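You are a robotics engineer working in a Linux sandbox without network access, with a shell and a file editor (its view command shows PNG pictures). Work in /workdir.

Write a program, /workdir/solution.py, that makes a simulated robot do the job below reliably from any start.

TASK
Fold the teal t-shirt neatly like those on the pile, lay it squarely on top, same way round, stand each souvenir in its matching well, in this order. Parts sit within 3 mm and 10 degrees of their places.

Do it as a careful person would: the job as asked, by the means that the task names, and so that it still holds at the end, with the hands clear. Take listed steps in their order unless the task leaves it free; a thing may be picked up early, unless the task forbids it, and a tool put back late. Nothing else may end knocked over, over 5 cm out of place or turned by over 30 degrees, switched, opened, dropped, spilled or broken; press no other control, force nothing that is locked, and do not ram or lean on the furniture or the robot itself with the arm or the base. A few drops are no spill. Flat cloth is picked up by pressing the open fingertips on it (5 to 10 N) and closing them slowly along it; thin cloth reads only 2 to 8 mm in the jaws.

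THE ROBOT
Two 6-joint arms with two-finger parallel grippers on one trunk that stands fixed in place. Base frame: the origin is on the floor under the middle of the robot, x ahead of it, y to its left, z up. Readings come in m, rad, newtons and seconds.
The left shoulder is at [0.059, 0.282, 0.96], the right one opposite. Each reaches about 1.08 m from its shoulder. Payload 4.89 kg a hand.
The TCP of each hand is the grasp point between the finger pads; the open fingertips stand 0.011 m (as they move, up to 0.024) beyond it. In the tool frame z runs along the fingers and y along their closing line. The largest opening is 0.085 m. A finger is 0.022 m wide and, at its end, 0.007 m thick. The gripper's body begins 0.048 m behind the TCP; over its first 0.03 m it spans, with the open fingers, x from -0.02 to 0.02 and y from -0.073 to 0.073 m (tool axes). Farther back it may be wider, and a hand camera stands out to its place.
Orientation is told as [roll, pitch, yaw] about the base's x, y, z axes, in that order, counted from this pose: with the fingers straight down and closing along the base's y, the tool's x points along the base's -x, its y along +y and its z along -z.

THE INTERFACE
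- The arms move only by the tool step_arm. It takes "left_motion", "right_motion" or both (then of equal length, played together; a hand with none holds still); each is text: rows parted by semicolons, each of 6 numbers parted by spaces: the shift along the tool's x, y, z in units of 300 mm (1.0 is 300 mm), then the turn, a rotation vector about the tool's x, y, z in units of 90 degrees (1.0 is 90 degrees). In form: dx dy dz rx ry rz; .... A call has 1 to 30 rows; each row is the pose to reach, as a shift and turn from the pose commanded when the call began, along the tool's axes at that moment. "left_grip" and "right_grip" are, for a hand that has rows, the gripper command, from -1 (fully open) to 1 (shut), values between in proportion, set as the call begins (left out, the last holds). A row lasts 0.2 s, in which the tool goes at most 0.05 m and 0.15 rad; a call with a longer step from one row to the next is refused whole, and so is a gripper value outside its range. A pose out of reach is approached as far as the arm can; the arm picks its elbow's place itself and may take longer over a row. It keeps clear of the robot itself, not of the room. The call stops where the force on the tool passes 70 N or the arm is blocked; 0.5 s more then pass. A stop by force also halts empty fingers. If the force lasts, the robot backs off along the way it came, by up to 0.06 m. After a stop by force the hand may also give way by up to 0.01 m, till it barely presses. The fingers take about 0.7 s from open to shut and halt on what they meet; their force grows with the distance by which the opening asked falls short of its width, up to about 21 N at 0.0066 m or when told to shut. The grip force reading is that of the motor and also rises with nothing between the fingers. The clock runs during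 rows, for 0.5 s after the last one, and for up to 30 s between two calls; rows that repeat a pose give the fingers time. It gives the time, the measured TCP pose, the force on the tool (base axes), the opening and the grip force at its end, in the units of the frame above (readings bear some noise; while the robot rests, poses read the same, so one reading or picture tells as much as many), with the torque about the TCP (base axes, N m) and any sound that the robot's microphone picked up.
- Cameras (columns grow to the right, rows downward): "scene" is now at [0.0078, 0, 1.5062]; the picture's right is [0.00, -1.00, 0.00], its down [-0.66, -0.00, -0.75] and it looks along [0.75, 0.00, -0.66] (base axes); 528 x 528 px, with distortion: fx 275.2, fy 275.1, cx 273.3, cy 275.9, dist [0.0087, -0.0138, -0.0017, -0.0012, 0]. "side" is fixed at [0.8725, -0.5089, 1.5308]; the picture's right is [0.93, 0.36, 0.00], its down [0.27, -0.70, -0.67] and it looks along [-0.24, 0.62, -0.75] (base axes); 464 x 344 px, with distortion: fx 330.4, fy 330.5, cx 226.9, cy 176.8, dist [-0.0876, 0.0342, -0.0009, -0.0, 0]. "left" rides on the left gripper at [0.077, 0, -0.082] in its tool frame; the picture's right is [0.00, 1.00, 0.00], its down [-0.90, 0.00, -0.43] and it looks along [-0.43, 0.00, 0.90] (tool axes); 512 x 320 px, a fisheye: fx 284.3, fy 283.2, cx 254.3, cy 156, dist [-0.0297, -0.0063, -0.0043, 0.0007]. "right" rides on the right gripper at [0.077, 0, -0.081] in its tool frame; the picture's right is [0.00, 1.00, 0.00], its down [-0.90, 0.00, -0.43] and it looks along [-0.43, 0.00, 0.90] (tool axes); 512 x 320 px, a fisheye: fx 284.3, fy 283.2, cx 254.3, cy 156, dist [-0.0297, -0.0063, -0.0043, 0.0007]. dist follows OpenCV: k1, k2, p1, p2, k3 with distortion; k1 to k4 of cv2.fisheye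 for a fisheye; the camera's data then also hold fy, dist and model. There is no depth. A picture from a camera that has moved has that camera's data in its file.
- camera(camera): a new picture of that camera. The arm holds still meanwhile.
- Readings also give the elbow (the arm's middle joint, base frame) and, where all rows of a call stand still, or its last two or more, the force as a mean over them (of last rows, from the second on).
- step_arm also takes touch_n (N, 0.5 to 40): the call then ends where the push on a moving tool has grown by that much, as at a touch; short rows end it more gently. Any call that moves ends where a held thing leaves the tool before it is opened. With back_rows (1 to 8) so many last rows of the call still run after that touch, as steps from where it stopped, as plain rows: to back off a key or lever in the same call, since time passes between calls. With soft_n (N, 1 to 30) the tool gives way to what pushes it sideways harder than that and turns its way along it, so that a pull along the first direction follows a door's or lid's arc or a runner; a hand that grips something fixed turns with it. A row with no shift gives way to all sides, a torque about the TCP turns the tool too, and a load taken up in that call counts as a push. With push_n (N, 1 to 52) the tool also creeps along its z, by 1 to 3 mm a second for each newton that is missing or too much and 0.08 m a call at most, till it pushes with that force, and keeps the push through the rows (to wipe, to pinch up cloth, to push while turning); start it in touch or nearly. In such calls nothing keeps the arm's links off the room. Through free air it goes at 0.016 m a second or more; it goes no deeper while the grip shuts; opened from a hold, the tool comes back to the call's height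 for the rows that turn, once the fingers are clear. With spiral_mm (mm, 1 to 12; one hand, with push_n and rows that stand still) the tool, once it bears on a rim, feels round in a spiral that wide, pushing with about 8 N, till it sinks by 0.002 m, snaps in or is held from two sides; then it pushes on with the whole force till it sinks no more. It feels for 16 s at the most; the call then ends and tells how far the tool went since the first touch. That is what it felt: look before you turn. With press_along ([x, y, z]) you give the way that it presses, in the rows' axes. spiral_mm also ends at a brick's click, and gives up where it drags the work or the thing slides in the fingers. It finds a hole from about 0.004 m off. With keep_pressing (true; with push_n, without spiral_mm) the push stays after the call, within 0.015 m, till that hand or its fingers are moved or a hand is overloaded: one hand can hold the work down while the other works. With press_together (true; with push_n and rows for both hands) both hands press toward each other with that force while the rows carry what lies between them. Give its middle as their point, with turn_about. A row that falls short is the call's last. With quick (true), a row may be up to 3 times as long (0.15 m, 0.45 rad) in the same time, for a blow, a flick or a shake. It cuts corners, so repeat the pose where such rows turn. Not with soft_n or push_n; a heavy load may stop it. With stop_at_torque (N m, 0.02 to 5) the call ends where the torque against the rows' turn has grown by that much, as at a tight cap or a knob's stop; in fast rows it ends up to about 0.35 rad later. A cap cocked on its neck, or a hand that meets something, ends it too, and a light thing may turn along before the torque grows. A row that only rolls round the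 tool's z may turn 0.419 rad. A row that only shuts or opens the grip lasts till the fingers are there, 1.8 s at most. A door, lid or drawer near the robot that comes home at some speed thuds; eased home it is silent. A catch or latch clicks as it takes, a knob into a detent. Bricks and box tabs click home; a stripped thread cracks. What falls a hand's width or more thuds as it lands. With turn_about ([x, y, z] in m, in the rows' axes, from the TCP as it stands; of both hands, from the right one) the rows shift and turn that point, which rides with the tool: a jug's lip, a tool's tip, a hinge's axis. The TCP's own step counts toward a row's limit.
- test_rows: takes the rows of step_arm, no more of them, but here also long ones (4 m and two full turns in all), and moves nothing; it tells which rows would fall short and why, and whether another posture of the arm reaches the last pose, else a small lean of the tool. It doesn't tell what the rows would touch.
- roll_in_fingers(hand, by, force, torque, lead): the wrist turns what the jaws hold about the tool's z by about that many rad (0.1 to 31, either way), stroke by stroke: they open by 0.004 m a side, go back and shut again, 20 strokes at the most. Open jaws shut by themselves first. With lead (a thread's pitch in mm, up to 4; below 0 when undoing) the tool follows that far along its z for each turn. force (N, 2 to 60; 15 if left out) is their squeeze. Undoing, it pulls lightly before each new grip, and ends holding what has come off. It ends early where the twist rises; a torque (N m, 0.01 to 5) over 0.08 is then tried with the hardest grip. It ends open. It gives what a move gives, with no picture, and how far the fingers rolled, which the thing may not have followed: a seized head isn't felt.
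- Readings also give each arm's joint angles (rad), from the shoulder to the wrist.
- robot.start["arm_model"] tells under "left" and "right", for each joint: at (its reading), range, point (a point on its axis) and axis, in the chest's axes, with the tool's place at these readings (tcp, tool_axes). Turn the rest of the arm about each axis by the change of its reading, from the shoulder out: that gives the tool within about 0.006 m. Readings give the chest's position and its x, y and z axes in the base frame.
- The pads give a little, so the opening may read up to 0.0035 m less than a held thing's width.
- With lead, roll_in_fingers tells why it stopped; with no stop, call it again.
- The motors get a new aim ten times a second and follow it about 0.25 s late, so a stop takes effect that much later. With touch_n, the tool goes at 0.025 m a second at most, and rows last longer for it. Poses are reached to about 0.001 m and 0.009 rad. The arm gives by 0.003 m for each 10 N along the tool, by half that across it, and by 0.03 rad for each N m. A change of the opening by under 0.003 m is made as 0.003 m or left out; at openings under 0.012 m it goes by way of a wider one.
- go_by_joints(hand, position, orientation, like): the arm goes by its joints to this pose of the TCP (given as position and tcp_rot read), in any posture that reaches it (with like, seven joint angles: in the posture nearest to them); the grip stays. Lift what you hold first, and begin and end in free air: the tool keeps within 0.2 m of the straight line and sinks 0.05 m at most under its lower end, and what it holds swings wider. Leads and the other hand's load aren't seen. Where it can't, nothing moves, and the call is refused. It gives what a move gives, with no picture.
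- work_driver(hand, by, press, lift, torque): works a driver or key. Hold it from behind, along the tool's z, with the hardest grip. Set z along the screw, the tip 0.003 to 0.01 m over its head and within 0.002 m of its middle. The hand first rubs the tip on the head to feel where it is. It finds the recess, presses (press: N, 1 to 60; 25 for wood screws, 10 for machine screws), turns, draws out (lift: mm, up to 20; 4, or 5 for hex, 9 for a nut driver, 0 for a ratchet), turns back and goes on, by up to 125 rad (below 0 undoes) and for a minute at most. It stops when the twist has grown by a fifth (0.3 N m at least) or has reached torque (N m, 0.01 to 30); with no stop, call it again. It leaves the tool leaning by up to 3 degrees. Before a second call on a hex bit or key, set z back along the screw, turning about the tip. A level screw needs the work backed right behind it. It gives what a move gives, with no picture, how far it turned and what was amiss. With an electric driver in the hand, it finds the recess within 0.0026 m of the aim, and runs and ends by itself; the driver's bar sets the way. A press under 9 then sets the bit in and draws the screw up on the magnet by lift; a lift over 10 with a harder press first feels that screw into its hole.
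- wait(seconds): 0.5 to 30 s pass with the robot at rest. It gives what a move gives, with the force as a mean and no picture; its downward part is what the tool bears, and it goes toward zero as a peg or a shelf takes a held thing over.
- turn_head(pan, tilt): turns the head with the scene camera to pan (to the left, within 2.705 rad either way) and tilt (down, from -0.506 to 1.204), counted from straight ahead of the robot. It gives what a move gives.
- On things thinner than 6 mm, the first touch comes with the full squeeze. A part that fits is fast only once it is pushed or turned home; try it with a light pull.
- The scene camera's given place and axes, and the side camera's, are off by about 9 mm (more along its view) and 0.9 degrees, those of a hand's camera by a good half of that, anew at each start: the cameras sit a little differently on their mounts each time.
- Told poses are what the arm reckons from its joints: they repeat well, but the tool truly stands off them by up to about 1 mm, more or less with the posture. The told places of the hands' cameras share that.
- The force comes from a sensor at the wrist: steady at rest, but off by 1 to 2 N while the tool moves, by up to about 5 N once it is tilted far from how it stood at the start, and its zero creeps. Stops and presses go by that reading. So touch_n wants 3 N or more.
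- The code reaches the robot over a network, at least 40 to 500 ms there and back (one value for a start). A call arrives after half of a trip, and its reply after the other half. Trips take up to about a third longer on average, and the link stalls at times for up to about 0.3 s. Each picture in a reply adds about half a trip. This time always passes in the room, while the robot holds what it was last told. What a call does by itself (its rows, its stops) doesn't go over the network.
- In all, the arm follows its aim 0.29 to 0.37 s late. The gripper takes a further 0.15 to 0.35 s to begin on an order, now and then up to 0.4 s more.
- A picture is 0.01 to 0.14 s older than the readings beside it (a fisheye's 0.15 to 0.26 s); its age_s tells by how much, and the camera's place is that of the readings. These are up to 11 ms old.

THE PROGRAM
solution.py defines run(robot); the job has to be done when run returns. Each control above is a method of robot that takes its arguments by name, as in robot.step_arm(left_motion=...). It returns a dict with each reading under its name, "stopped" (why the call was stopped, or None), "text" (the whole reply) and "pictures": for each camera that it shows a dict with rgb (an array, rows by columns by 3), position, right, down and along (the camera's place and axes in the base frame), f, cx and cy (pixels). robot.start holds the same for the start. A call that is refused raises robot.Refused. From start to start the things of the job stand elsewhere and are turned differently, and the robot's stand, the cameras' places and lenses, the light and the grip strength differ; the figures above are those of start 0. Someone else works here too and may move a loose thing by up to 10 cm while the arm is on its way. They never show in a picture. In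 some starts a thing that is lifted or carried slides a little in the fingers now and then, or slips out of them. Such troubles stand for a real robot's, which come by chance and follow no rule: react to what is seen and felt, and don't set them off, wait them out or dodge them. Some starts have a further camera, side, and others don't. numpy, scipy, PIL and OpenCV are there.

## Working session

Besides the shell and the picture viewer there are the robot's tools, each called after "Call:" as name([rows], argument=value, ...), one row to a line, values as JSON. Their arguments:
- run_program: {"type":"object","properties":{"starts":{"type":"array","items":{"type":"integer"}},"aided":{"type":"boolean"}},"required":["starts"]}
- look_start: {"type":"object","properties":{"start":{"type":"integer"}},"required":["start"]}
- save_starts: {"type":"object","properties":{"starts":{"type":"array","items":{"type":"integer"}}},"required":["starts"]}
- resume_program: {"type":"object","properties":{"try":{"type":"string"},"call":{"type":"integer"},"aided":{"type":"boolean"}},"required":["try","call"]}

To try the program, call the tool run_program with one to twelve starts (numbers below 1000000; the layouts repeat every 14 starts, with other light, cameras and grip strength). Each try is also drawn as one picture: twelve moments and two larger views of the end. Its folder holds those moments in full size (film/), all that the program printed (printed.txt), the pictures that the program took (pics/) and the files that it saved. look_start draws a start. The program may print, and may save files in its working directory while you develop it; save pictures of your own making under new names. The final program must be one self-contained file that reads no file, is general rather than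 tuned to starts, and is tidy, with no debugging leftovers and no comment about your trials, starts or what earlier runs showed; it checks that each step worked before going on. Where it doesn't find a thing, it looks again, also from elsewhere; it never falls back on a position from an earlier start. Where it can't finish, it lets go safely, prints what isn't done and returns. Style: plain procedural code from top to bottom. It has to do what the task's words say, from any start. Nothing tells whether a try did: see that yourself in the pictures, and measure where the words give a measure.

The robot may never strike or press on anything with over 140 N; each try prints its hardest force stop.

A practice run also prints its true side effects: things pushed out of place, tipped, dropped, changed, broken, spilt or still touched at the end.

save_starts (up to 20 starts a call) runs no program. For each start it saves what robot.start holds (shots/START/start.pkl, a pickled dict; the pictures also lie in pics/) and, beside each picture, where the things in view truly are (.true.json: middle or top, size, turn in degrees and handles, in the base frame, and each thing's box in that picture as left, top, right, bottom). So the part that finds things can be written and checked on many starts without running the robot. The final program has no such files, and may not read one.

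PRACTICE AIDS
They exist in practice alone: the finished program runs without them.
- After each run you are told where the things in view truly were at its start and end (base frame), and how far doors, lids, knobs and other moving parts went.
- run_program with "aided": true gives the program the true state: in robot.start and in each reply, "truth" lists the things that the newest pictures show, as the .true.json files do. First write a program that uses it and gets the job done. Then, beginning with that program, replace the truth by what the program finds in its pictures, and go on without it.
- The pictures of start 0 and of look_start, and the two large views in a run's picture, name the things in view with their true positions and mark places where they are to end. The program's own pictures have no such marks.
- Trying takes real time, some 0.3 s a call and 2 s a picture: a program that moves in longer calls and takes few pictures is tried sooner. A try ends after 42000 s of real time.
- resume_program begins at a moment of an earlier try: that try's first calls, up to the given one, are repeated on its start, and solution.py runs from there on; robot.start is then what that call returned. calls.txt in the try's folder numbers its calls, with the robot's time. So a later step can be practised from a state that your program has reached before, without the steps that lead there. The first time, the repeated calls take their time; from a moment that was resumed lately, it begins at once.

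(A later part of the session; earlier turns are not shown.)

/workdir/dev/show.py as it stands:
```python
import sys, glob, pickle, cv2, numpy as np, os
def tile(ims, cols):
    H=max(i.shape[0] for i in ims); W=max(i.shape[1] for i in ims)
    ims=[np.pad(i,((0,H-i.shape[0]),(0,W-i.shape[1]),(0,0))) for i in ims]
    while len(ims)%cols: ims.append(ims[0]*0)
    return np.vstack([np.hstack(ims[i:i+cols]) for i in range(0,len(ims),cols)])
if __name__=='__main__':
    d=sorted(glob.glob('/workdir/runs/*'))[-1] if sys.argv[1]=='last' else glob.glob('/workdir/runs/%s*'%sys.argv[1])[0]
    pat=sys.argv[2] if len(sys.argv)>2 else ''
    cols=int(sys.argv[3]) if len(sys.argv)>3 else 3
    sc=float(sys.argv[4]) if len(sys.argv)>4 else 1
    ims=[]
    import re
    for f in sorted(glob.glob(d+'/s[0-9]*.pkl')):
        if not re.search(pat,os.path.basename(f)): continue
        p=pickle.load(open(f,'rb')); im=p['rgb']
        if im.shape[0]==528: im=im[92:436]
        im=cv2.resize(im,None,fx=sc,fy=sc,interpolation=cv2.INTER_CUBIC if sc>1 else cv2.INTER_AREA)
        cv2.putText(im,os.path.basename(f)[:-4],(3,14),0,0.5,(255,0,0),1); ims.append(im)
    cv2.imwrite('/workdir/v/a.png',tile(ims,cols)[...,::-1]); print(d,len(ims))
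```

Call:
run_program(starts=[0,1,2,3,4,5,6,7,8,9,10,11], aided=true)

```text
start 0: the program ran to its end; ended at 626 s after 301 calls; force stops 0; side effects: none; picture: runs/018_start0/film.png
truly, at the start (base frame, m): teal t-shirt middle [0.744, -0.255, 0.766], its own corners (two of the hem, then the upper outer ends) [[0.692, -0.284, 0.746], [0.713, -0.235, 0.742], [0.758, -0.288, 0.741], [0.727, -0.11, 0.747]], the middle of its top edge [0.78, -0.213, 0.742], 20% lying open; souvenir stand middle [0.896, 0.136, 0.747], turned -163.0 degrees; white souvenir pawn middle [0.691, 0.142, 0.762], turned -91.0 degrees; yellow souvenir cube middle [0.836, 0.264, 0.752], turned 6.0 degrees; red souvenir house middle [0.809, 0.013, 0.758], turned -1.0 degrees; purple souvenir tower middle [0.677, 0.294, 0.767], turned 101.0 degrees; orange souvenir vase middle [0.708, -0.007, 0.763], turned 61.0 degrees
truly, at the end (base frame, m): teal t-shirt middle [0.883, -0.498, 0.796], its own corners (two of the hem, then the upper outer ends) [[1.028, -0.52, 0.786], [0.956, -0.649, 0.787], [0.881, -0.496, 0.795], [0.939, -0.498, 0.793]], the middle of its top edge [0.971, -0.561, 0.8], 28% lying open; souvenir stand middle [0.894, 0.139, 0.747], turned -163.0 degrees; white souvenir pawn middle [0.928, 0.101, 0.77], turned -81.0 degrees; yellow souvenir cube middle [0.884, 0.089, 0.76], turned 17.0 degrees; red souvenir house middle [0.894, 0.139, 0.766], turned 17.0 degrees; purple souvenir tower middle [0.902, 0.189, 0.775], turned 107.0 degrees; orange souvenir vase middle [0.858, 0.175, 0.771], turned 75.0 degrees; folded teal t-shirt middle [0.9, -0.498, 0.771], turned -117.0 degrees
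t 625.3 ['house', 'cube', 'vase', 'pawn', 'tower']

start 1: the program ran to its end; ended at 626 s after 317 calls; force stops 0; side effects: none; picture: runs/018_start1/film.png
truly, at the start (base frame, m): teal t-shirt middle [0.861, -0.228, 0.766], its own corners (two of the hem, then the upper outer ends) [[0.818, -0.27, 0.746], [0.825, -0.217, 0.742], [0.882, -0.255, 0.741], [0.804, -0.094, 0.747]], the middle of its top edge [0.883, -0.177, 0.742], 20% lying open; souvenir stand middle [0.885, 0.235, 0.747], turned -54.0 degrees; white souvenir pawn middle [0.821, 0.095, 0.762], turned 174.0 degrees; yellow souvenir cube middle [0.729, 0.234, 0.752], turned 75.0 degrees; red souvenir house middle [1.028, -0.001, 0.758], turned 112.0 degrees; purple souvenir tower middle [0.764, -0.145, 0.767], turned 67.0 degrees; orange souvenir vase middle [0.749, -0.033, 0.763], turned 11.0 degrees
truly, at the end (base frame, m): teal t-shirt middle [0.821, -0.616, 0.799], its own corners (two of the hem, then the upper outer ends) [[0.967, -0.576, 0.784], [0.894, -0.753, 0.783], [0.845, -0.629, 0.795], [0.88, -0.603, 0.789]], the middle of its top edge [0.922, -0.671, 0.787], 26% lying open; souvenir stand middle [0.882, 0.236, 0.747], turned -52.0 degrees; white souvenir pawn middle [0.903, 0.282, 0.77], turned 175.0 degrees; yellow souvenir cube middle [0.932, 0.246, 0.76], turned 37.0 degrees; red souvenir house middle [0.882, 0.236, 0.766], turned 127.0 degrees; purple souvenir tower middle [0.833, 0.225, 0.775], turned 37.0 degrees; orange souvenir vase middle [0.86, 0.19, 0.771], turned 6.0 degrees; folded teal t-shirt middle [0.818, -0.616, 0.771], turned -106.0 degrees; folded teal t-shirt middle [0.827, -0.624, 0.75], turned -109.0 degrees
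t 626.0 ['house', 'cube', 'vase', 'pawn', 'tower']

start 2: the program ran to its end; ended at 601 s after 296 calls; force stops 0; side effects: none; picture: runs/018_start2/film.png
truly, at the start (base frame, m): teal t-shirt middle [0.873, -0.325, 0.766], its own corners (two of the hem, then the upper outer ends) [[0.825, -0.36, 0.746], [0.84, -0.308, 0.742], [0.891, -0.355, 0.741], [0.838, -0.183, 0.747]], the middle of its top edge [0.904, -0.278, 0.742], 20% lying open; souvenir stand middle [0.934, 0.164, 0.747], turned -143.0 degrees; white souvenir pawn middle [0.77, -0.024, 0.762], turned -117.0 degrees; yellow souvenir cube middle [0.857, -0.127, 0.752], turned 142.0 degrees; red souvenir house middle [0.676, 0.246, 0.758], turned -102.0 degrees; purple souvenir tower middle [0.791, 0.022, 0.767], turned -4.0 degrees; orange souvenir vase middle [0.773, 0.111, 0.763], turned -160.0 degrees
truly, at the end (base frame, m): teal t-shirt middle [0.83, -0.629, 0.795], its own corners (two of the hem, then the upper outer ends) [[0.922, -0.5, 0.797], [0.965, -0.692, 0.763], [0.873, -0.624, 0.786], [0.874, -0.596, 0.788]], the middle of its top edge [0.944, -0.598, 0.786], 29% lying open; souvenir stand middle [0.936, 0.161, 0.747], turned -142.0 degrees; white souvenir pawn middle [0.981, 0.138, 0.77], turned -83.0 degrees; yellow souvenir cube middle [0.945, 0.111, 0.76], turned 127.0 degrees; red souvenir house middle [0.936, 0.16, 0.766], turned -142.0 degrees; purple souvenir tower middle [0.925, 0.21, 0.775], turned 38.0 degrees; orange souvenir vase middle [0.89, 0.182, 0.771], turned -178.0 degrees; folded teal t-shirt middle [0.831, -0.624, 0.771], turned -65.0 degrees
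t 601.0 ['house', 'cube', 'vase', 'pawn', 'tower']

start 3: the program ran to its end; ended at 496 s after 282 calls; force stops 0; side effects: none; picture: runs/018_start3/film.png
truly, at the start (base frame, m): teal t-shirt middle [0.753, -0.377, 0.766], its own corners (two of the hem, then the upper outer ends) [[0.693, -0.38, 0.746], [0.734, -0.345, 0.742], [0.75, -0.412, 0.741], [0.801, -0.239, 0.747]], the middle of its top edge [0.804, -0.355, 0.742], 20% lying open; souvenir stand middle [0.933, 0.16, 0.747], turned -130.0 degrees; white souvenir pawn middle [0.686, 0.164, 0.762], turned -30.0 degrees; yellow souvenir cube middle [0.819, -0.02, 0.752], turned 137.0 degrees; red souvenir house middle [0.707, 0.067, 0.758], turned -5.0 degrees; purple souvenir tower middle [0.745, 0.243, 0.767], turned 96.0 degrees; orange souvenir vase middle [0.723, -0.155, 0.763], turned -95.0 degrees
truly, at the end (base frame, m): teal t-shirt middle [0.774, -0.625, 0.793], its own corners (two of the hem, then the upper outer ends) [[0.876, -0.503, 0.759], [0.884, -0.691, 0.785], [0.828, -0.646, 0.79], [0.823, -0.582, 0.788]], the middle of its top edge [0.898, -0.591, 0.786], 32% lying open; souvenir stand middle [0.93, 0.163, 0.747], turned -129.0 degrees; white souvenir pawn middle [0.979, 0.151, 0.77], turned 11.0 degrees; yellow souvenir cube middle [0.95, 0.117, 0.76], turned 142.0 degrees; red souvenir house middle [0.93, 0.163, 0.766], turned -129.0 degrees; purple souvenir tower middle [0.909, 0.208, 0.775], turned 52.0 degrees; orange souvenir vase middle [0.881, 0.173, 0.771], turned -95.0 degrees; folded teal t-shirt middle [0.764, -0.626, 0.771], turned -83.0 degrees; folded teal t-shirt middle [0.779, -0.62, 0.75], turned -86.0 degrees
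t 496.3 ['house', 'cube', 'vase', 'pawn', 'tower']

start 4: the program ran to its end; ended at 444 s after 290 calls; force stops 0; side effects: none; picture: runs/018_start4/film.png
truly, at the start (base frame, m): teal t-shirt middle [0.742, -0.218, 0.766], its own corners (two of the hem, then the upper outer ends) [[0.685, -0.236, 0.746], [0.716, -0.192, 0.742], [0.748, -0.253, 0.741], [0.755, -0.073, 0.747]], the middle of its top edge [0.786, -0.184, 0.742], 20% lying open; souvenir stand middle [0.774, 0.062, 0.747], turned 11.0 degrees; white souvenir pawn middle [0.856, 0.294, 0.762], turned 96.0 degrees; yellow souvenir cube middle [0.687, 0.196, 0.752], turned -104.0 degrees; red souvenir house middle [0.925, 0.181, 0.758], turned -4.0 degrees; purple souvenir tower middle [0.923, -0.034, 0.767], turned -161.0 degrees; orange souvenir vase middle [0.614, 0.033, 0.763], turned 38.0 degrees
truly, at the end (base frame, m): teal t-shirt middle [0.855, -0.578, 0.798], its own corners (two of the hem, then the upper outer ends) [[0.936, -0.452, 0.769], [0.954, -0.635, 0.783], [0.905, -0.585, 0.802], [0.922, -0.502, 0.797]], the middle of its top edge [0.979, -0.596, 0.781], 27% lying open; souvenir stand middle [0.776, 0.059, 0.747], turned 10.0 degrees; white souvenir pawn middle [0.745, 0.1, 0.77], turned 109.0 degrees; yellow souvenir cube middle [0.791, 0.108, 0.76], turned -80.0 degrees; red souvenir house middle [0.776, 0.059, 0.766], turned 10.0 degrees; purple souvenir tower middle [0.762, 0.01, 0.775], turned -169.0 degrees; orange souvenir vase middle [0.806, 0.018, 0.771], turned 45.0 degrees; folded teal t-shirt middle [0.854, -0.58, 0.771], turned -85.0 degrees
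t 444.0 ['house', 'cube', 'vase', 'pawn', 'tower']

start 5: the program ran to its end; ended at 537 s after 309 calls; force stops 0; side effects: none; picture: runs/018_start5/film.png
truly, at the start (base frame, m): teal t-shirt middle [0.836, -0.254, 0.766], its own corners (two of the hem, then the upper outer ends) [[0.779, -0.273, 0.746], [0.809, -0.228, 0.742], [0.843, -0.288, 0.741], [0.846, -0.109, 0.747]], the middle of its top edge [0.879, -0.219, 0.742], 21% lying open; souvenir stand middle [0.927, 0.188, 0.747], turned -145.0 degrees; white souvenir pawn middle [0.689, 0.013, 0.762], turned -130.0 degrees; yellow souvenir cube middle [0.709, 0.223, 0.752], turned 115.0 degrees; red souvenir house middle [0.786, 0.151, 0.758], turned -64.0 degrees; purple souvenir tower middle [0.72, 0.13, 0.767], turned -17.0 degrees; orange souvenir vase middle [0.65, 0.092, 0.763], turned 89.0 degrees
truly, at the end (base frame, m): teal t-shirt middle [0.847, -0.642, 0.797], its own corners (two of the hem, then the upper outer ends) [[0.956, -0.53, 0.783], [0.978, -0.682, 0.82], [0.903, -0.637, 0.787], [0.894, -0.609, 0.788]], the middle of its top edge [0.949, -0.623, 0.8], 26% lying open; souvenir stand middle [0.927, 0.183, 0.747], turned -144.0 degrees; white souvenir pawn middle [0.972, 0.159, 0.77], turned -103.0 degrees; yellow souvenir cube middle [0.934, 0.133, 0.76], turned 126.0 degrees; red souvenir house middle [0.927, 0.183, 0.766], turned -144.0 degrees; purple souvenir tower middle [0.918, 0.233, 0.775], turned -54.0 degrees; orange souvenir vase middle [0.882, 0.205, 0.771], turned -105.0 degrees
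t 537.3 ['house', 'cube', 'vase', 'pawn', 'tower']

start 6: the program ran to its end; ended at 534 s after 321 calls; force stops 1, the hardest at 83 N; side effects: od pile was pushed out of place; picture: runs/018_start6/film.png
truly, at the start (base frame, m): teal t-shirt middle [0.754, -0.257, 0.766], its own corners (two of the hem, then the upper outer ends) [[0.713, -0.301, 0.746], [0.719, -0.247, 0.742], [0.777, -0.284, 0.741], [0.695, -0.124, 0.747]], the middle of its top edge [0.776, -0.206, 0.742], 20% lying open; souvenir stand middle [0.897, 0.117, 0.747], turned 65.0 degrees; white souvenir pawn middle [0.736, 0.244, 0.762], turned -51.0 degrees; yellow souvenir cube middle [0.808, 0.228, 0.752], turned 91.0 degrees; red souvenir house middle [0.641, 0.013, 0.758], turned -78.0 degrees; purple souvenir tower middle [0.657, 0.287, 0.767], turned -132.0 degrees; orange souvenir vase middle [0.642, 0.14, 0.763], turned 129.0 degrees
truly, at the end (base frame, m): teal t-shirt middle [0.747, -0.032, 0.762], its own corners (two of the hem, then the upper outer ends) [[0.686, -0.02, 0.765], [0.72, -0.101, 0.776], [0.729, -0.058, 0.753], [0.685, -0.055, 0.764]], the middle of its top edge [0.634, -0.088, 0.742], 19% lying open; souvenir stand middle [0.896, 0.117, 0.747], turned 65.0 degrees; white souvenir pawn middle [0.846, 0.118, 0.77], turned -37.0 degrees; yellow souvenir cube middle [0.866, 0.158, 0.76], turned 65.0 degrees; red souvenir house middle [0.896, 0.117, 0.766], turned -115.0 degrees; purple souvenir tower middle [0.928, 0.078, 0.775], turned -114.0 degrees; orange souvenir vase middle [0.949, 0.12, 0.771], turned 157.0 degrees; folded teal t-shirt middle [0.791, -0.207, 0.771], turned -63.0 degrees; folded teal t-shirt middle [0.81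, -0.207, 0.75], turned -64.0 degrees
fetch cannot find the pile
return cannot find the pile
Not done: the shirt; cannot find the pile
Not done: the pile; cannot find the pile
t 533.5 ['house', 'cube', 'vase', 'pawn', 'tower']

start 7: the program ran to its end; ended at 477 s after 277 calls; force stops 0; side effects: none; picture: runs/018_start7/film.png
truly, at the start (base frame, m): teal t-shirt middle [0.835, -0.301, 0.766], its own corners (two of the hem, then the upper outer ends) [[0.785, -0.334, 0.746], [0.802, -0.283, 0.742], [0.851, -0.332, 0.741], [0.805, -0.158, 0.747]], the middle of its top edge [0.867, -0.255, 0.742], 20% lying open; souvenir stand middle [0.894, 0.064, 0.747], turned 99.0 degrees; white souvenir pawn middle [0.864, -0.193, 0.762], turned -167.0 degrees; yellow souvenir cube middle [0.727, 0.041, 0.752], turned 64.0 degrees; red souvenir house middle [0.684, 0.149, 0.758], turned -83.0 degrees; purple souvenir tower middle [0.738, 0.204, 0.767], turned 44.0 degrees; orange souvenir vase middle [0.753, -0.107, 0.763], turned -84.0 degrees
truly, at the end (base frame, m): teal t-shirt middle [0.756, -0.757, 0.795], its own corners (two of the hem, then the upper outer ends) [[0.875, -0.63, 0.755], [0.879, -0.826, 0.774], [0.814, -0.759, 0.799], [0.799, -0.71, 0.788]], the middle of its top edge [0.869, -0.743, 0.79], 30% lying open; souvenir stand middle [0.897, 0.069, 0.747], turned 99.0 degrees; white souvenir pawn middle [0.857, 0.04, 0.77], turned 178.0 degrees; yellow souvenir cube middle [0.85, 0.086, 0.76], turned 99.0 degrees; red souvenir house middle [0.898, 0.069, 0.766], turned -81.0 degrees; purple souvenir tower middle [0.945, 0.054, 0.775], turned 99.0 degrees; orange souvenir vase middle [0.939, 0.101, 0.771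], turned -35.0 degrees
t 476.7 ['house', 'cube', 'vase', 'pawn', 'tower']

start 8: the program ran to its end; ended at 449 s after 280 calls; force stops 0; side effects: none; picture: runs/018_start8/film.png
truly, at the start (base frame, m): teal t-shirt middle [0.85, -0.216, 0.766], its own corners (two of the hem, then the upper outer ends) [[0.805, -0.255, 0.746], [0.815, -0.202, 0.742], [0.87, -0.245, 0.741], [0.803, -0.078, 0.747]], the middle of its top edge [0.876, -0.167, 0.742], 20% lying open; souvenir stand middle [0.823, 0.086, 0.747], turned -4.0 degrees; white souvenir pawn middle [0.82, 0.266, 0.762], turned 59.0 degrees; yellow souvenir cube middle [0.883, 0.304, 0.752], turned 54.0 degrees; red souvenir house middle [0.711, 0.308, 0.758], turned -83.0 degrees; purple souvenir tower middle [0.64, 0.168, 0.767], turned 102.0 degrees; orange souvenir vase middle [0.636, 0.23, 0.763], turned 82.0 degrees; folded teal t-shirt middle [0.745, -0.529, 0.771], turned -77.0 degrees; folded teal t-shirt middle [0.758, -0.528, 0.75], turned -80.0 degrees
truly, at the end (base frame, m): teal t-shirt middle [0.743, -0.524, 0.793], its own corners (two of the hem, then the upper outer ends) [[0.848, -0.415, 0.742], [0.849, -0.608, 0.79], [0.772, -0.559, 0.795], [0.824, -0.487, 0.785]], the middle of its top edge [0.857, -0.516, 0.78], 29% lying open; souvenir stand middle [0.826, 0.089, 0.747], turned -3.0 degrees; white souvenir pawn middle [0.806, 0.135, 0.77], turned 54.0 degrees; yellow souvenir cube middle [0.853, 0.133, 0.76], turned 88.0 degrees; red souvenir house middle [0.826, 0.089, 0.766], turned -2.0 degrees; purple souvenir tower middle [0.803, 0.045, 0.775], turned 87.0 degrees; orange souvenir vase middle [0.848, 0.044, 0.771], turned 76.0 degrees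; folded teal t-shirt middle [0.728, -0.544, 0.771], turned -83.0 degrees; folded teal t-shirt middle [0.744, -0.535, 0.75], turned -84.0 degrees
t 449.0 ['house', 'cube', 'vase', 'pawn', 'tower']

start 9: the program ran to its end; ended at 481 s after 273 calls; force stops 0; side effects: none; picture: runs/018_start9/film.png
truly, at the start (base frame, m): teal t-shirt middle [0.826, -0.127, 0.766], its own corners (two of the hem, then the upper outer ends) [[0.766, -0.125, 0.746], [0.81, -0.094, 0.742], [0.821, -0.162, 0.741], [0.886, 0.006, 0.747]], the middle of its top edge [0.879, -0.109, 0.742], 20% lying open; souvenir stand middle [0.845, 0.183, 0.747], turned -108.0 degrees; white souvenir pawn middle [0.733, 0.337, 0.762], turned -16.0 degrees; yellow souvenir cube middle [0.638, 0.005, 0.752], turned -35.0 degrees; red souvenir house middle [0.721, 0.276, 0.758], turned -120.0 degrees; purple souvenir tower middle [0.63, 0.242, 0.767], turned 35.0 degrees; orange souvenir vase middle [0.826, 0.339, 0.763], turned -170.0 degrees; folded teal t-shirt middle [0.854, -0.488, 0.771], turned -58.0 degrees
truly, at the end (base frame, m): teal t-shirt middle [0.851, -0.49, 0.797], its own corners (two of the hem, then the upper outer ends) [[0.897, -0.35, 0.77], [0.997, -0.527, 0.774], [0.905, -0.483, 0.794], [0.878, -0.456, 0.806]], the middle of its top edge [0.948, -0.415, 0.788], 30% lying open; souvenir stand middle [0.842, 0.185, 0.747], turned -108.0 degrees; white souvenir pawn middle [0.892, 0.192, 0.77], turned -14.0 degrees; yellow souvenir cube middle [0.877, 0.149, 0.76], turned -19.0 degrees; red souvenir house middle [0.842, 0.185, 0.766], turned -108.0 degrees; purple souvenir tower middle [0.805, 0.22, 0.775], turned 72.0 degrees; orange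 souvenir vase middle [0.791, 0.177, 0.771], turned 179.0 degrees; folded teal t-shirt middle [0.852, -0.492, 0.771], turned -59.0 degrees; folded teal t-shirt middle [0.863, -0.491, 0.75], turned -61.0 degrees
t 480.7 ['house', 'cube', 'vase', 'pawn', 'tower']

start 10: the program ran to its end; ended at 468 s after 290 calls; force stops 0; side effects: none; picture: runs/018_start10/film.png
truly, at the start (base frame, m): teal t-shirt middle [0.825, -0.372, 0.766], its own corners (two of the hem, then the upper outer ends) [[0.767, -0.389, 0.746], [0.799, -0.345, 0.742], [0.83, -0.407, 0.741], [0.841, -0.227, 0.747]], the middle of its top edge [0.869, -0.339, 0.742], 20% lying open; souvenir stand middle [0.869, 0.124, 0.747], turned 100.0 degrees; white souvenir pawn middle [0.857, -0.002, 0.762], turned -74.0 degrees; yellow souvenir cube middle [0.611, -0.056, 0.752], turned 96.0 degrees; red souvenir house middle [0.747, 0.219, 0.758], turned 76.0 degrees; purple souvenir tower middle [0.666, 0.046, 0.767], turned 58.0 degrees; orange souvenir vase middle [0.637, 0.136, 0.763], turned 144.0 degrees
truly, at the end (base frame, m): teal t-shirt middle [0.873, -0.63, 0.79], its own corners (two of the hem, then the upper outer ends) [[0.959, -0.501, 0.782], [1.015, -0.687, 0.782], [0.91, -0.648, 0.791], [0.892, -0.516, 0.746]], the middle of its top edge [0.994, -0.676, 0.801], 31% lying open; souvenir stand middle [0.865, 0.125, 0.747], turned 101.0 degrees; white souvenir pawn middle [0.824, 0.095, 0.77], turned -72.0 degrees; yellow souvenir cube middle [0.816, 0.14, 0.76], turned 101.0 degrees; red souvenir house middle [0.866, 0.124, 0.766], turned 101.0 degrees; purple souvenir tower middle [0.913, 0.112, 0.775], turned 101.0 degrees; orange souvenir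 vase middle [0.906, 0.158, 0.771], turned 146.0 degrees
t 468.4 ['house', 'cube', 'vase', 'pawn', 'tower']

start 11: the program ran to its end; ended at 520 s after 300 calls; force stops 0; side effects: none; picture: runs/018_start11/film.png
truly, at the start (base frame, m): teal t-shirt middle [0.748, -0.418, 0.766], its own corners (two of the hem, then the upper outer ends) [[0.689, -0.425, 0.746], [0.727, -0.387, 0.742], [0.749, -0.453, 0.741], [0.787, -0.277, 0.747]], the middle of its top edge [0.798, -0.392, 0.742], 21% lying open; souvenir stand middle [0.858, -0.077, 0.747], turned 115.0 degrees; white souvenir pawn middle [0.664, 0.009, 0.762], turned -45.0 degrees; yellow souvenir cube middle [1.024, 0.005, 0.752], turned -155.0 degrees; red souvenir house middle [0.732, -0.113, 0.758], turned -95.0 degrees; purple souvenir tower middle [0.612, -0.113, 0.767], turned -46.0 degrees; orange souvenir vase middle [0.806, 0.099, 0.763], turned 23.0 degrees; folded teal t-shirt middle [0.812, -0.707, 0.771], turned -77.0 degrees
truly, at the end (base frame, m): teal t-shirt middle [0.797, -0.71, 0.796], its own corners (two of the hem, then the upper outer ends) [[0.91, -0.604, 0.787], [0.95, -0.745, 0.773], [0.834, -0.695, 0.793], [0.819, -0.645, 0.804]], the middle of its top edge [0.908, -0.722, 0.796], 28% lying open; souvenir stand middle [0.849, -0.073, 0.747], turned 115.0 degrees; white souvenir pawn middle [0.817, -0.111, 0.77], turned -17.0 degrees; yellow souvenir cube middle [0.797, -0.07, 0.76], turned -155.0 degrees; red souvenir house middle [0.849, -0.072, 0.766], turned 115.0 degrees; purple souvenir tower middle [0.899, -0.073, 0.775], turned -64.0 degrees; orange souvenir vase middle [0.88, -0.031, 0.771], turned 58.0 degrees
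t 519.8 ['house', 'cube', 'vase', 'pawn', 'tower']
```

```bash
cd /workdir; python3 dev/onpile.py '018_*'
```

```text
Traceback (most recent call last):
  File "/workdir/dev/onpile.py", line 9, in <module>
    before=[l for l in open(d+'/log.txt').read().split('== lay')[0].split('\n') if 'see pile' in l][-1]
           ~~~~~~~~~~~~~~~~~~~~~~~~~~~~~~~~~~~~~~~~~~~~~~~~~~~~~~~~~~~~~~~~~~~~~~~~~~~~~~~~~~~~~~~~^^^^
IndexError: list index out of range
```

View /workdir/v/a.png

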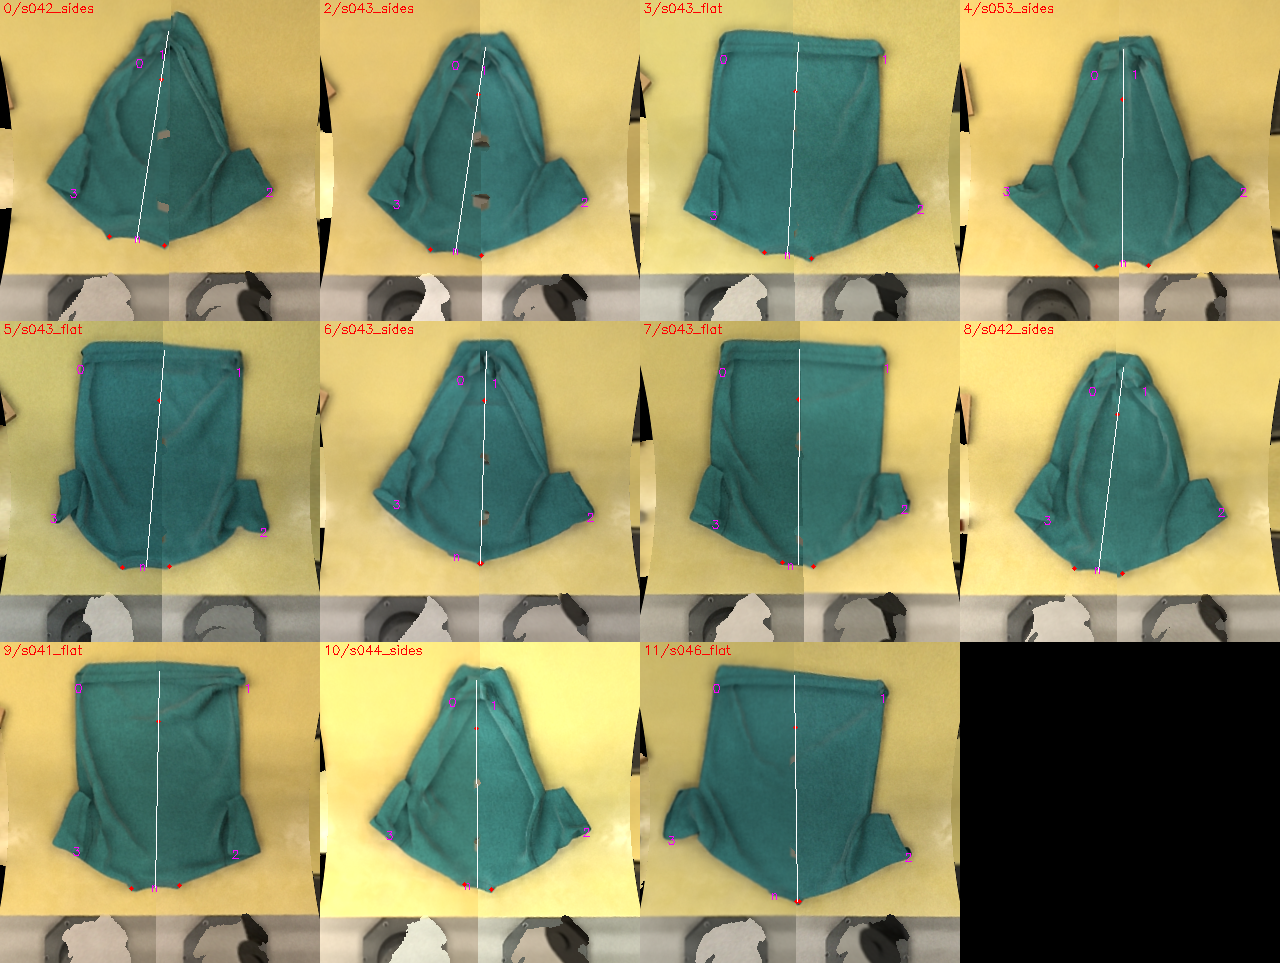

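```bash
cd /workdir && cat dev/onpile.py && cat dev/looks.py && cat dev/load.py && ls runs | tail -20
```

```text
"""onpile.py RUNS [pattern]: final top views in the pile's frame with the pile's rectangle"""
exec(open('/workdir/dev/load.py').read())
ims=[]
for r in sys.argv[1].split(','):
  for d in sorted(glob.glob('/workdir/runs/'+r),key=lambda d:(d.split('_start')[0],int(d.split('start')[-1]))):
    run=os.path.basename(d); fs=files(run,(sys.argv[2] if len(sys.argv)>2 else 'result')+'_right')
    if not fs: continue
    L=[l for l in open(d+'/log.txt') if 'see pile' in l]
    before=[l for l in open(d+'/log.txt').read().split('== lay')[0].split('\n') if 'see pile' in l][-1]
    w=np.array(eval(re.search(r'pile (\[.*?\])',before).group(1))); m=re.search(r'err (\[.*?\]) (\S+)',before)
    if m: w=w-np.r_[np.array(eval(m.group(1)))/1000,np.radians(float(m.group(2)))]
    p=load_look([fs[0]])[0]; step=0.001
    a,b=np.mgrid[0.19:-0.19:-step,0.17:-0.17:-step]
    uv=project(p,placed(np.stack([a,b,0*a],-1),w,0.79)).astype(np.float32)
    im=np.clip(cv2.remap(p['rgb'],uv[...,0],uv[...,1],cv2.INTER_CUBIC)*1.25,0,255).astype(np.uint8)
    P=lambda x,y:(int((0.17-y)/step),int((0.19-x)/step))
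    cv2.rectangle(im,P(0.122,0.1075),P(-0.122,-0.1075),(255,255,255),1); cv2.rectangle(im,P(0.137,0.1225),P(-0.137,-0.1225),(255,0,0),1)
    T=p['T'].get('t-shirt'); out=[]
    if T:
        for i,c in enumerate(T['own_corners']+[T['neck']]):
            q=spin(-UP*w[2])@(np.array(c)-level(w,0)); out.append(q.round(3).tolist()); cv2.putText(im,'0123n'[i],tuple(np.array(P(*q[:2]))+(-4,4)),0,0.45,(255,0,255),1)
        print(run,'h0',out[0],'h1',out[1],'n',out[4],'top',T['top_z'])
    cv2.putText(im,run,(3,12),0,0.45,(255,0,0),1); ims.append(im)
save(ims,4)
"""looks.py RUNS PATTERN BOX STEP COLS [slice]"""
exec(open('/workdir/dev/load.py').read())
box=eval(sys.argv[3]); step=float(sys.argv[4]); ims=[]
for r in sys.argv[1].split(','):
    for d in sorted(glob.glob('/workdir/runs/'+r),key=lambda d:(d.split('_start')[0],int(d.split('start')[-1]))):
        L=looks(os.path.basename(d),sys.argv[2])
        if len(sys.argv)>6: L=eval('L['+sys.argv[6]+']')
        for pair in L: ims.append(drawn(load_look(pair),box,step))
save(ims,int(sys.argv[5])); print(len(ims))
"""exec the src sections into one namespace for offline tests"""
import glob, pickle, os, sys, json, re, time
sys.path.insert(0, '/workdir/dev')
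from show import tile
for f in sorted(glob.glob('/workdir/src/[a-y]_*.py')): exec(compile(open(f).read(), f, 'exec'))
def log(*a): pass
def reset(): state.update(mount={}, table_colour={}, seated=[], due=[], heap=[])
def tool_of(st, h):
    r, p, y = st[h + '_tcp_rot']; return np.array(st[h + '_position']), down(y, -p, r)
def pic(f):
    p = pickle.load(open(f, 'rb')); cam = f[:-4].split('_')[-1]
    q = prepared(cam, dict(p), tool_of(p['state'], cam) if cam in HANDS else None); q['cam'] = cam; q['file'] = f
    q['T'] = {t['name'].split()[-1] if 'folded' not in t['name'] else 'pile': t for t in (p.get('truth') or [])[::-1]}
    return q
def files(run, pat): return [f for f in sorted(glob.glob('/workdir/runs/%s/s[0-9]*.pkl' % run)) if re.search(pat, os.path.basename(f))]
def save(ims, cols): cv2.imwrite('/workdir/v/a.png', tile(ims, cols)[..., ::-1])
np.set_printoptions(precision=4, suppress=True, linewidth=170)
reset()
def fused(ps, box, step=0.002, z=TABLE + 0.003):
    """colour top view from the best picture per place; x up, y left"""
    best = out = None
    for p in ps:
        ch = [top_view(p, p['rgb'][..., c], box, step, z) for c in range(3)]; places = ch[0][1]
        im = np.stack([c[0] for c in ch], -1)
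        w = top_view(p, ~own_fingers(p) * 1.0, box, step, z)[0] ** 4 / np.linalg.norm(places - p['position'], axis=-1)
        if best is None: best, out = w, im
        else: out = np.where((w > best)[..., None], im, out); best = np.maximum(best, w)
    return np.ascontiguousarray(np.clip(out[::-1, ::-1] * 1.15, 0, 255).astype(np.uint8))
def px(p, box, step=0.002): return int((box[3] - p[1]) / step), int((box[1] - p[0]) / step)
def looks(run, pat):
    """pairs of pictures taken by look_at_cloth"""
    fs = files(run, pat + '_(left|right)'); out = []
    for a, b in zip(fs, fs[1:]):
        if a.endswith('left.pkl') and b.endswith('right.pkl') and int(os.path.basename(b)[1:4]) == int(os.path.basename(a)[1:4]) + 1:
            if pickle.load(open(a, 'rb'))['state']['left_position'][2] > 1.0: out.append((a, b))
    return out
def load_look(pair):
    reset(); ps = []
    for f in pair:
        state['mount'] = pickle.load(open(f, 'rb'))['mount']; ps.append(pic(f))
    return ps
def drawn(ps, box, step=0.002, label=''):
    im = fused(ps, box, step); T = ps[-1]['T'].get('t-shirt') or ps[0]['T'].get('t-shirt')
    if T and 'own_corners' in T:
        for i, c in enumerate(T['own_corners'] + [T['neck']]): cv2.putText(im, '0123n'[i], tuple(np.array(px(c, box, step)) + (-4, 4)), 0, 0.4, (255, 0, 255), 1)
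    cv2.putText(im, label or ps[0]['file'].split('start')[-1][:-9], (3, 12), 0, 0.42, (255, 0, 0), 1)
    return im
015_start6
015_start7
015_start9
016_start0
016_start13
016_start5
017_start0
017_start5
018_start0
018_start1
018_start10
018_start11
018_start2
018_start3
018_start4
018_start5
018_start6
018_start7
018_start8
018_start9
```

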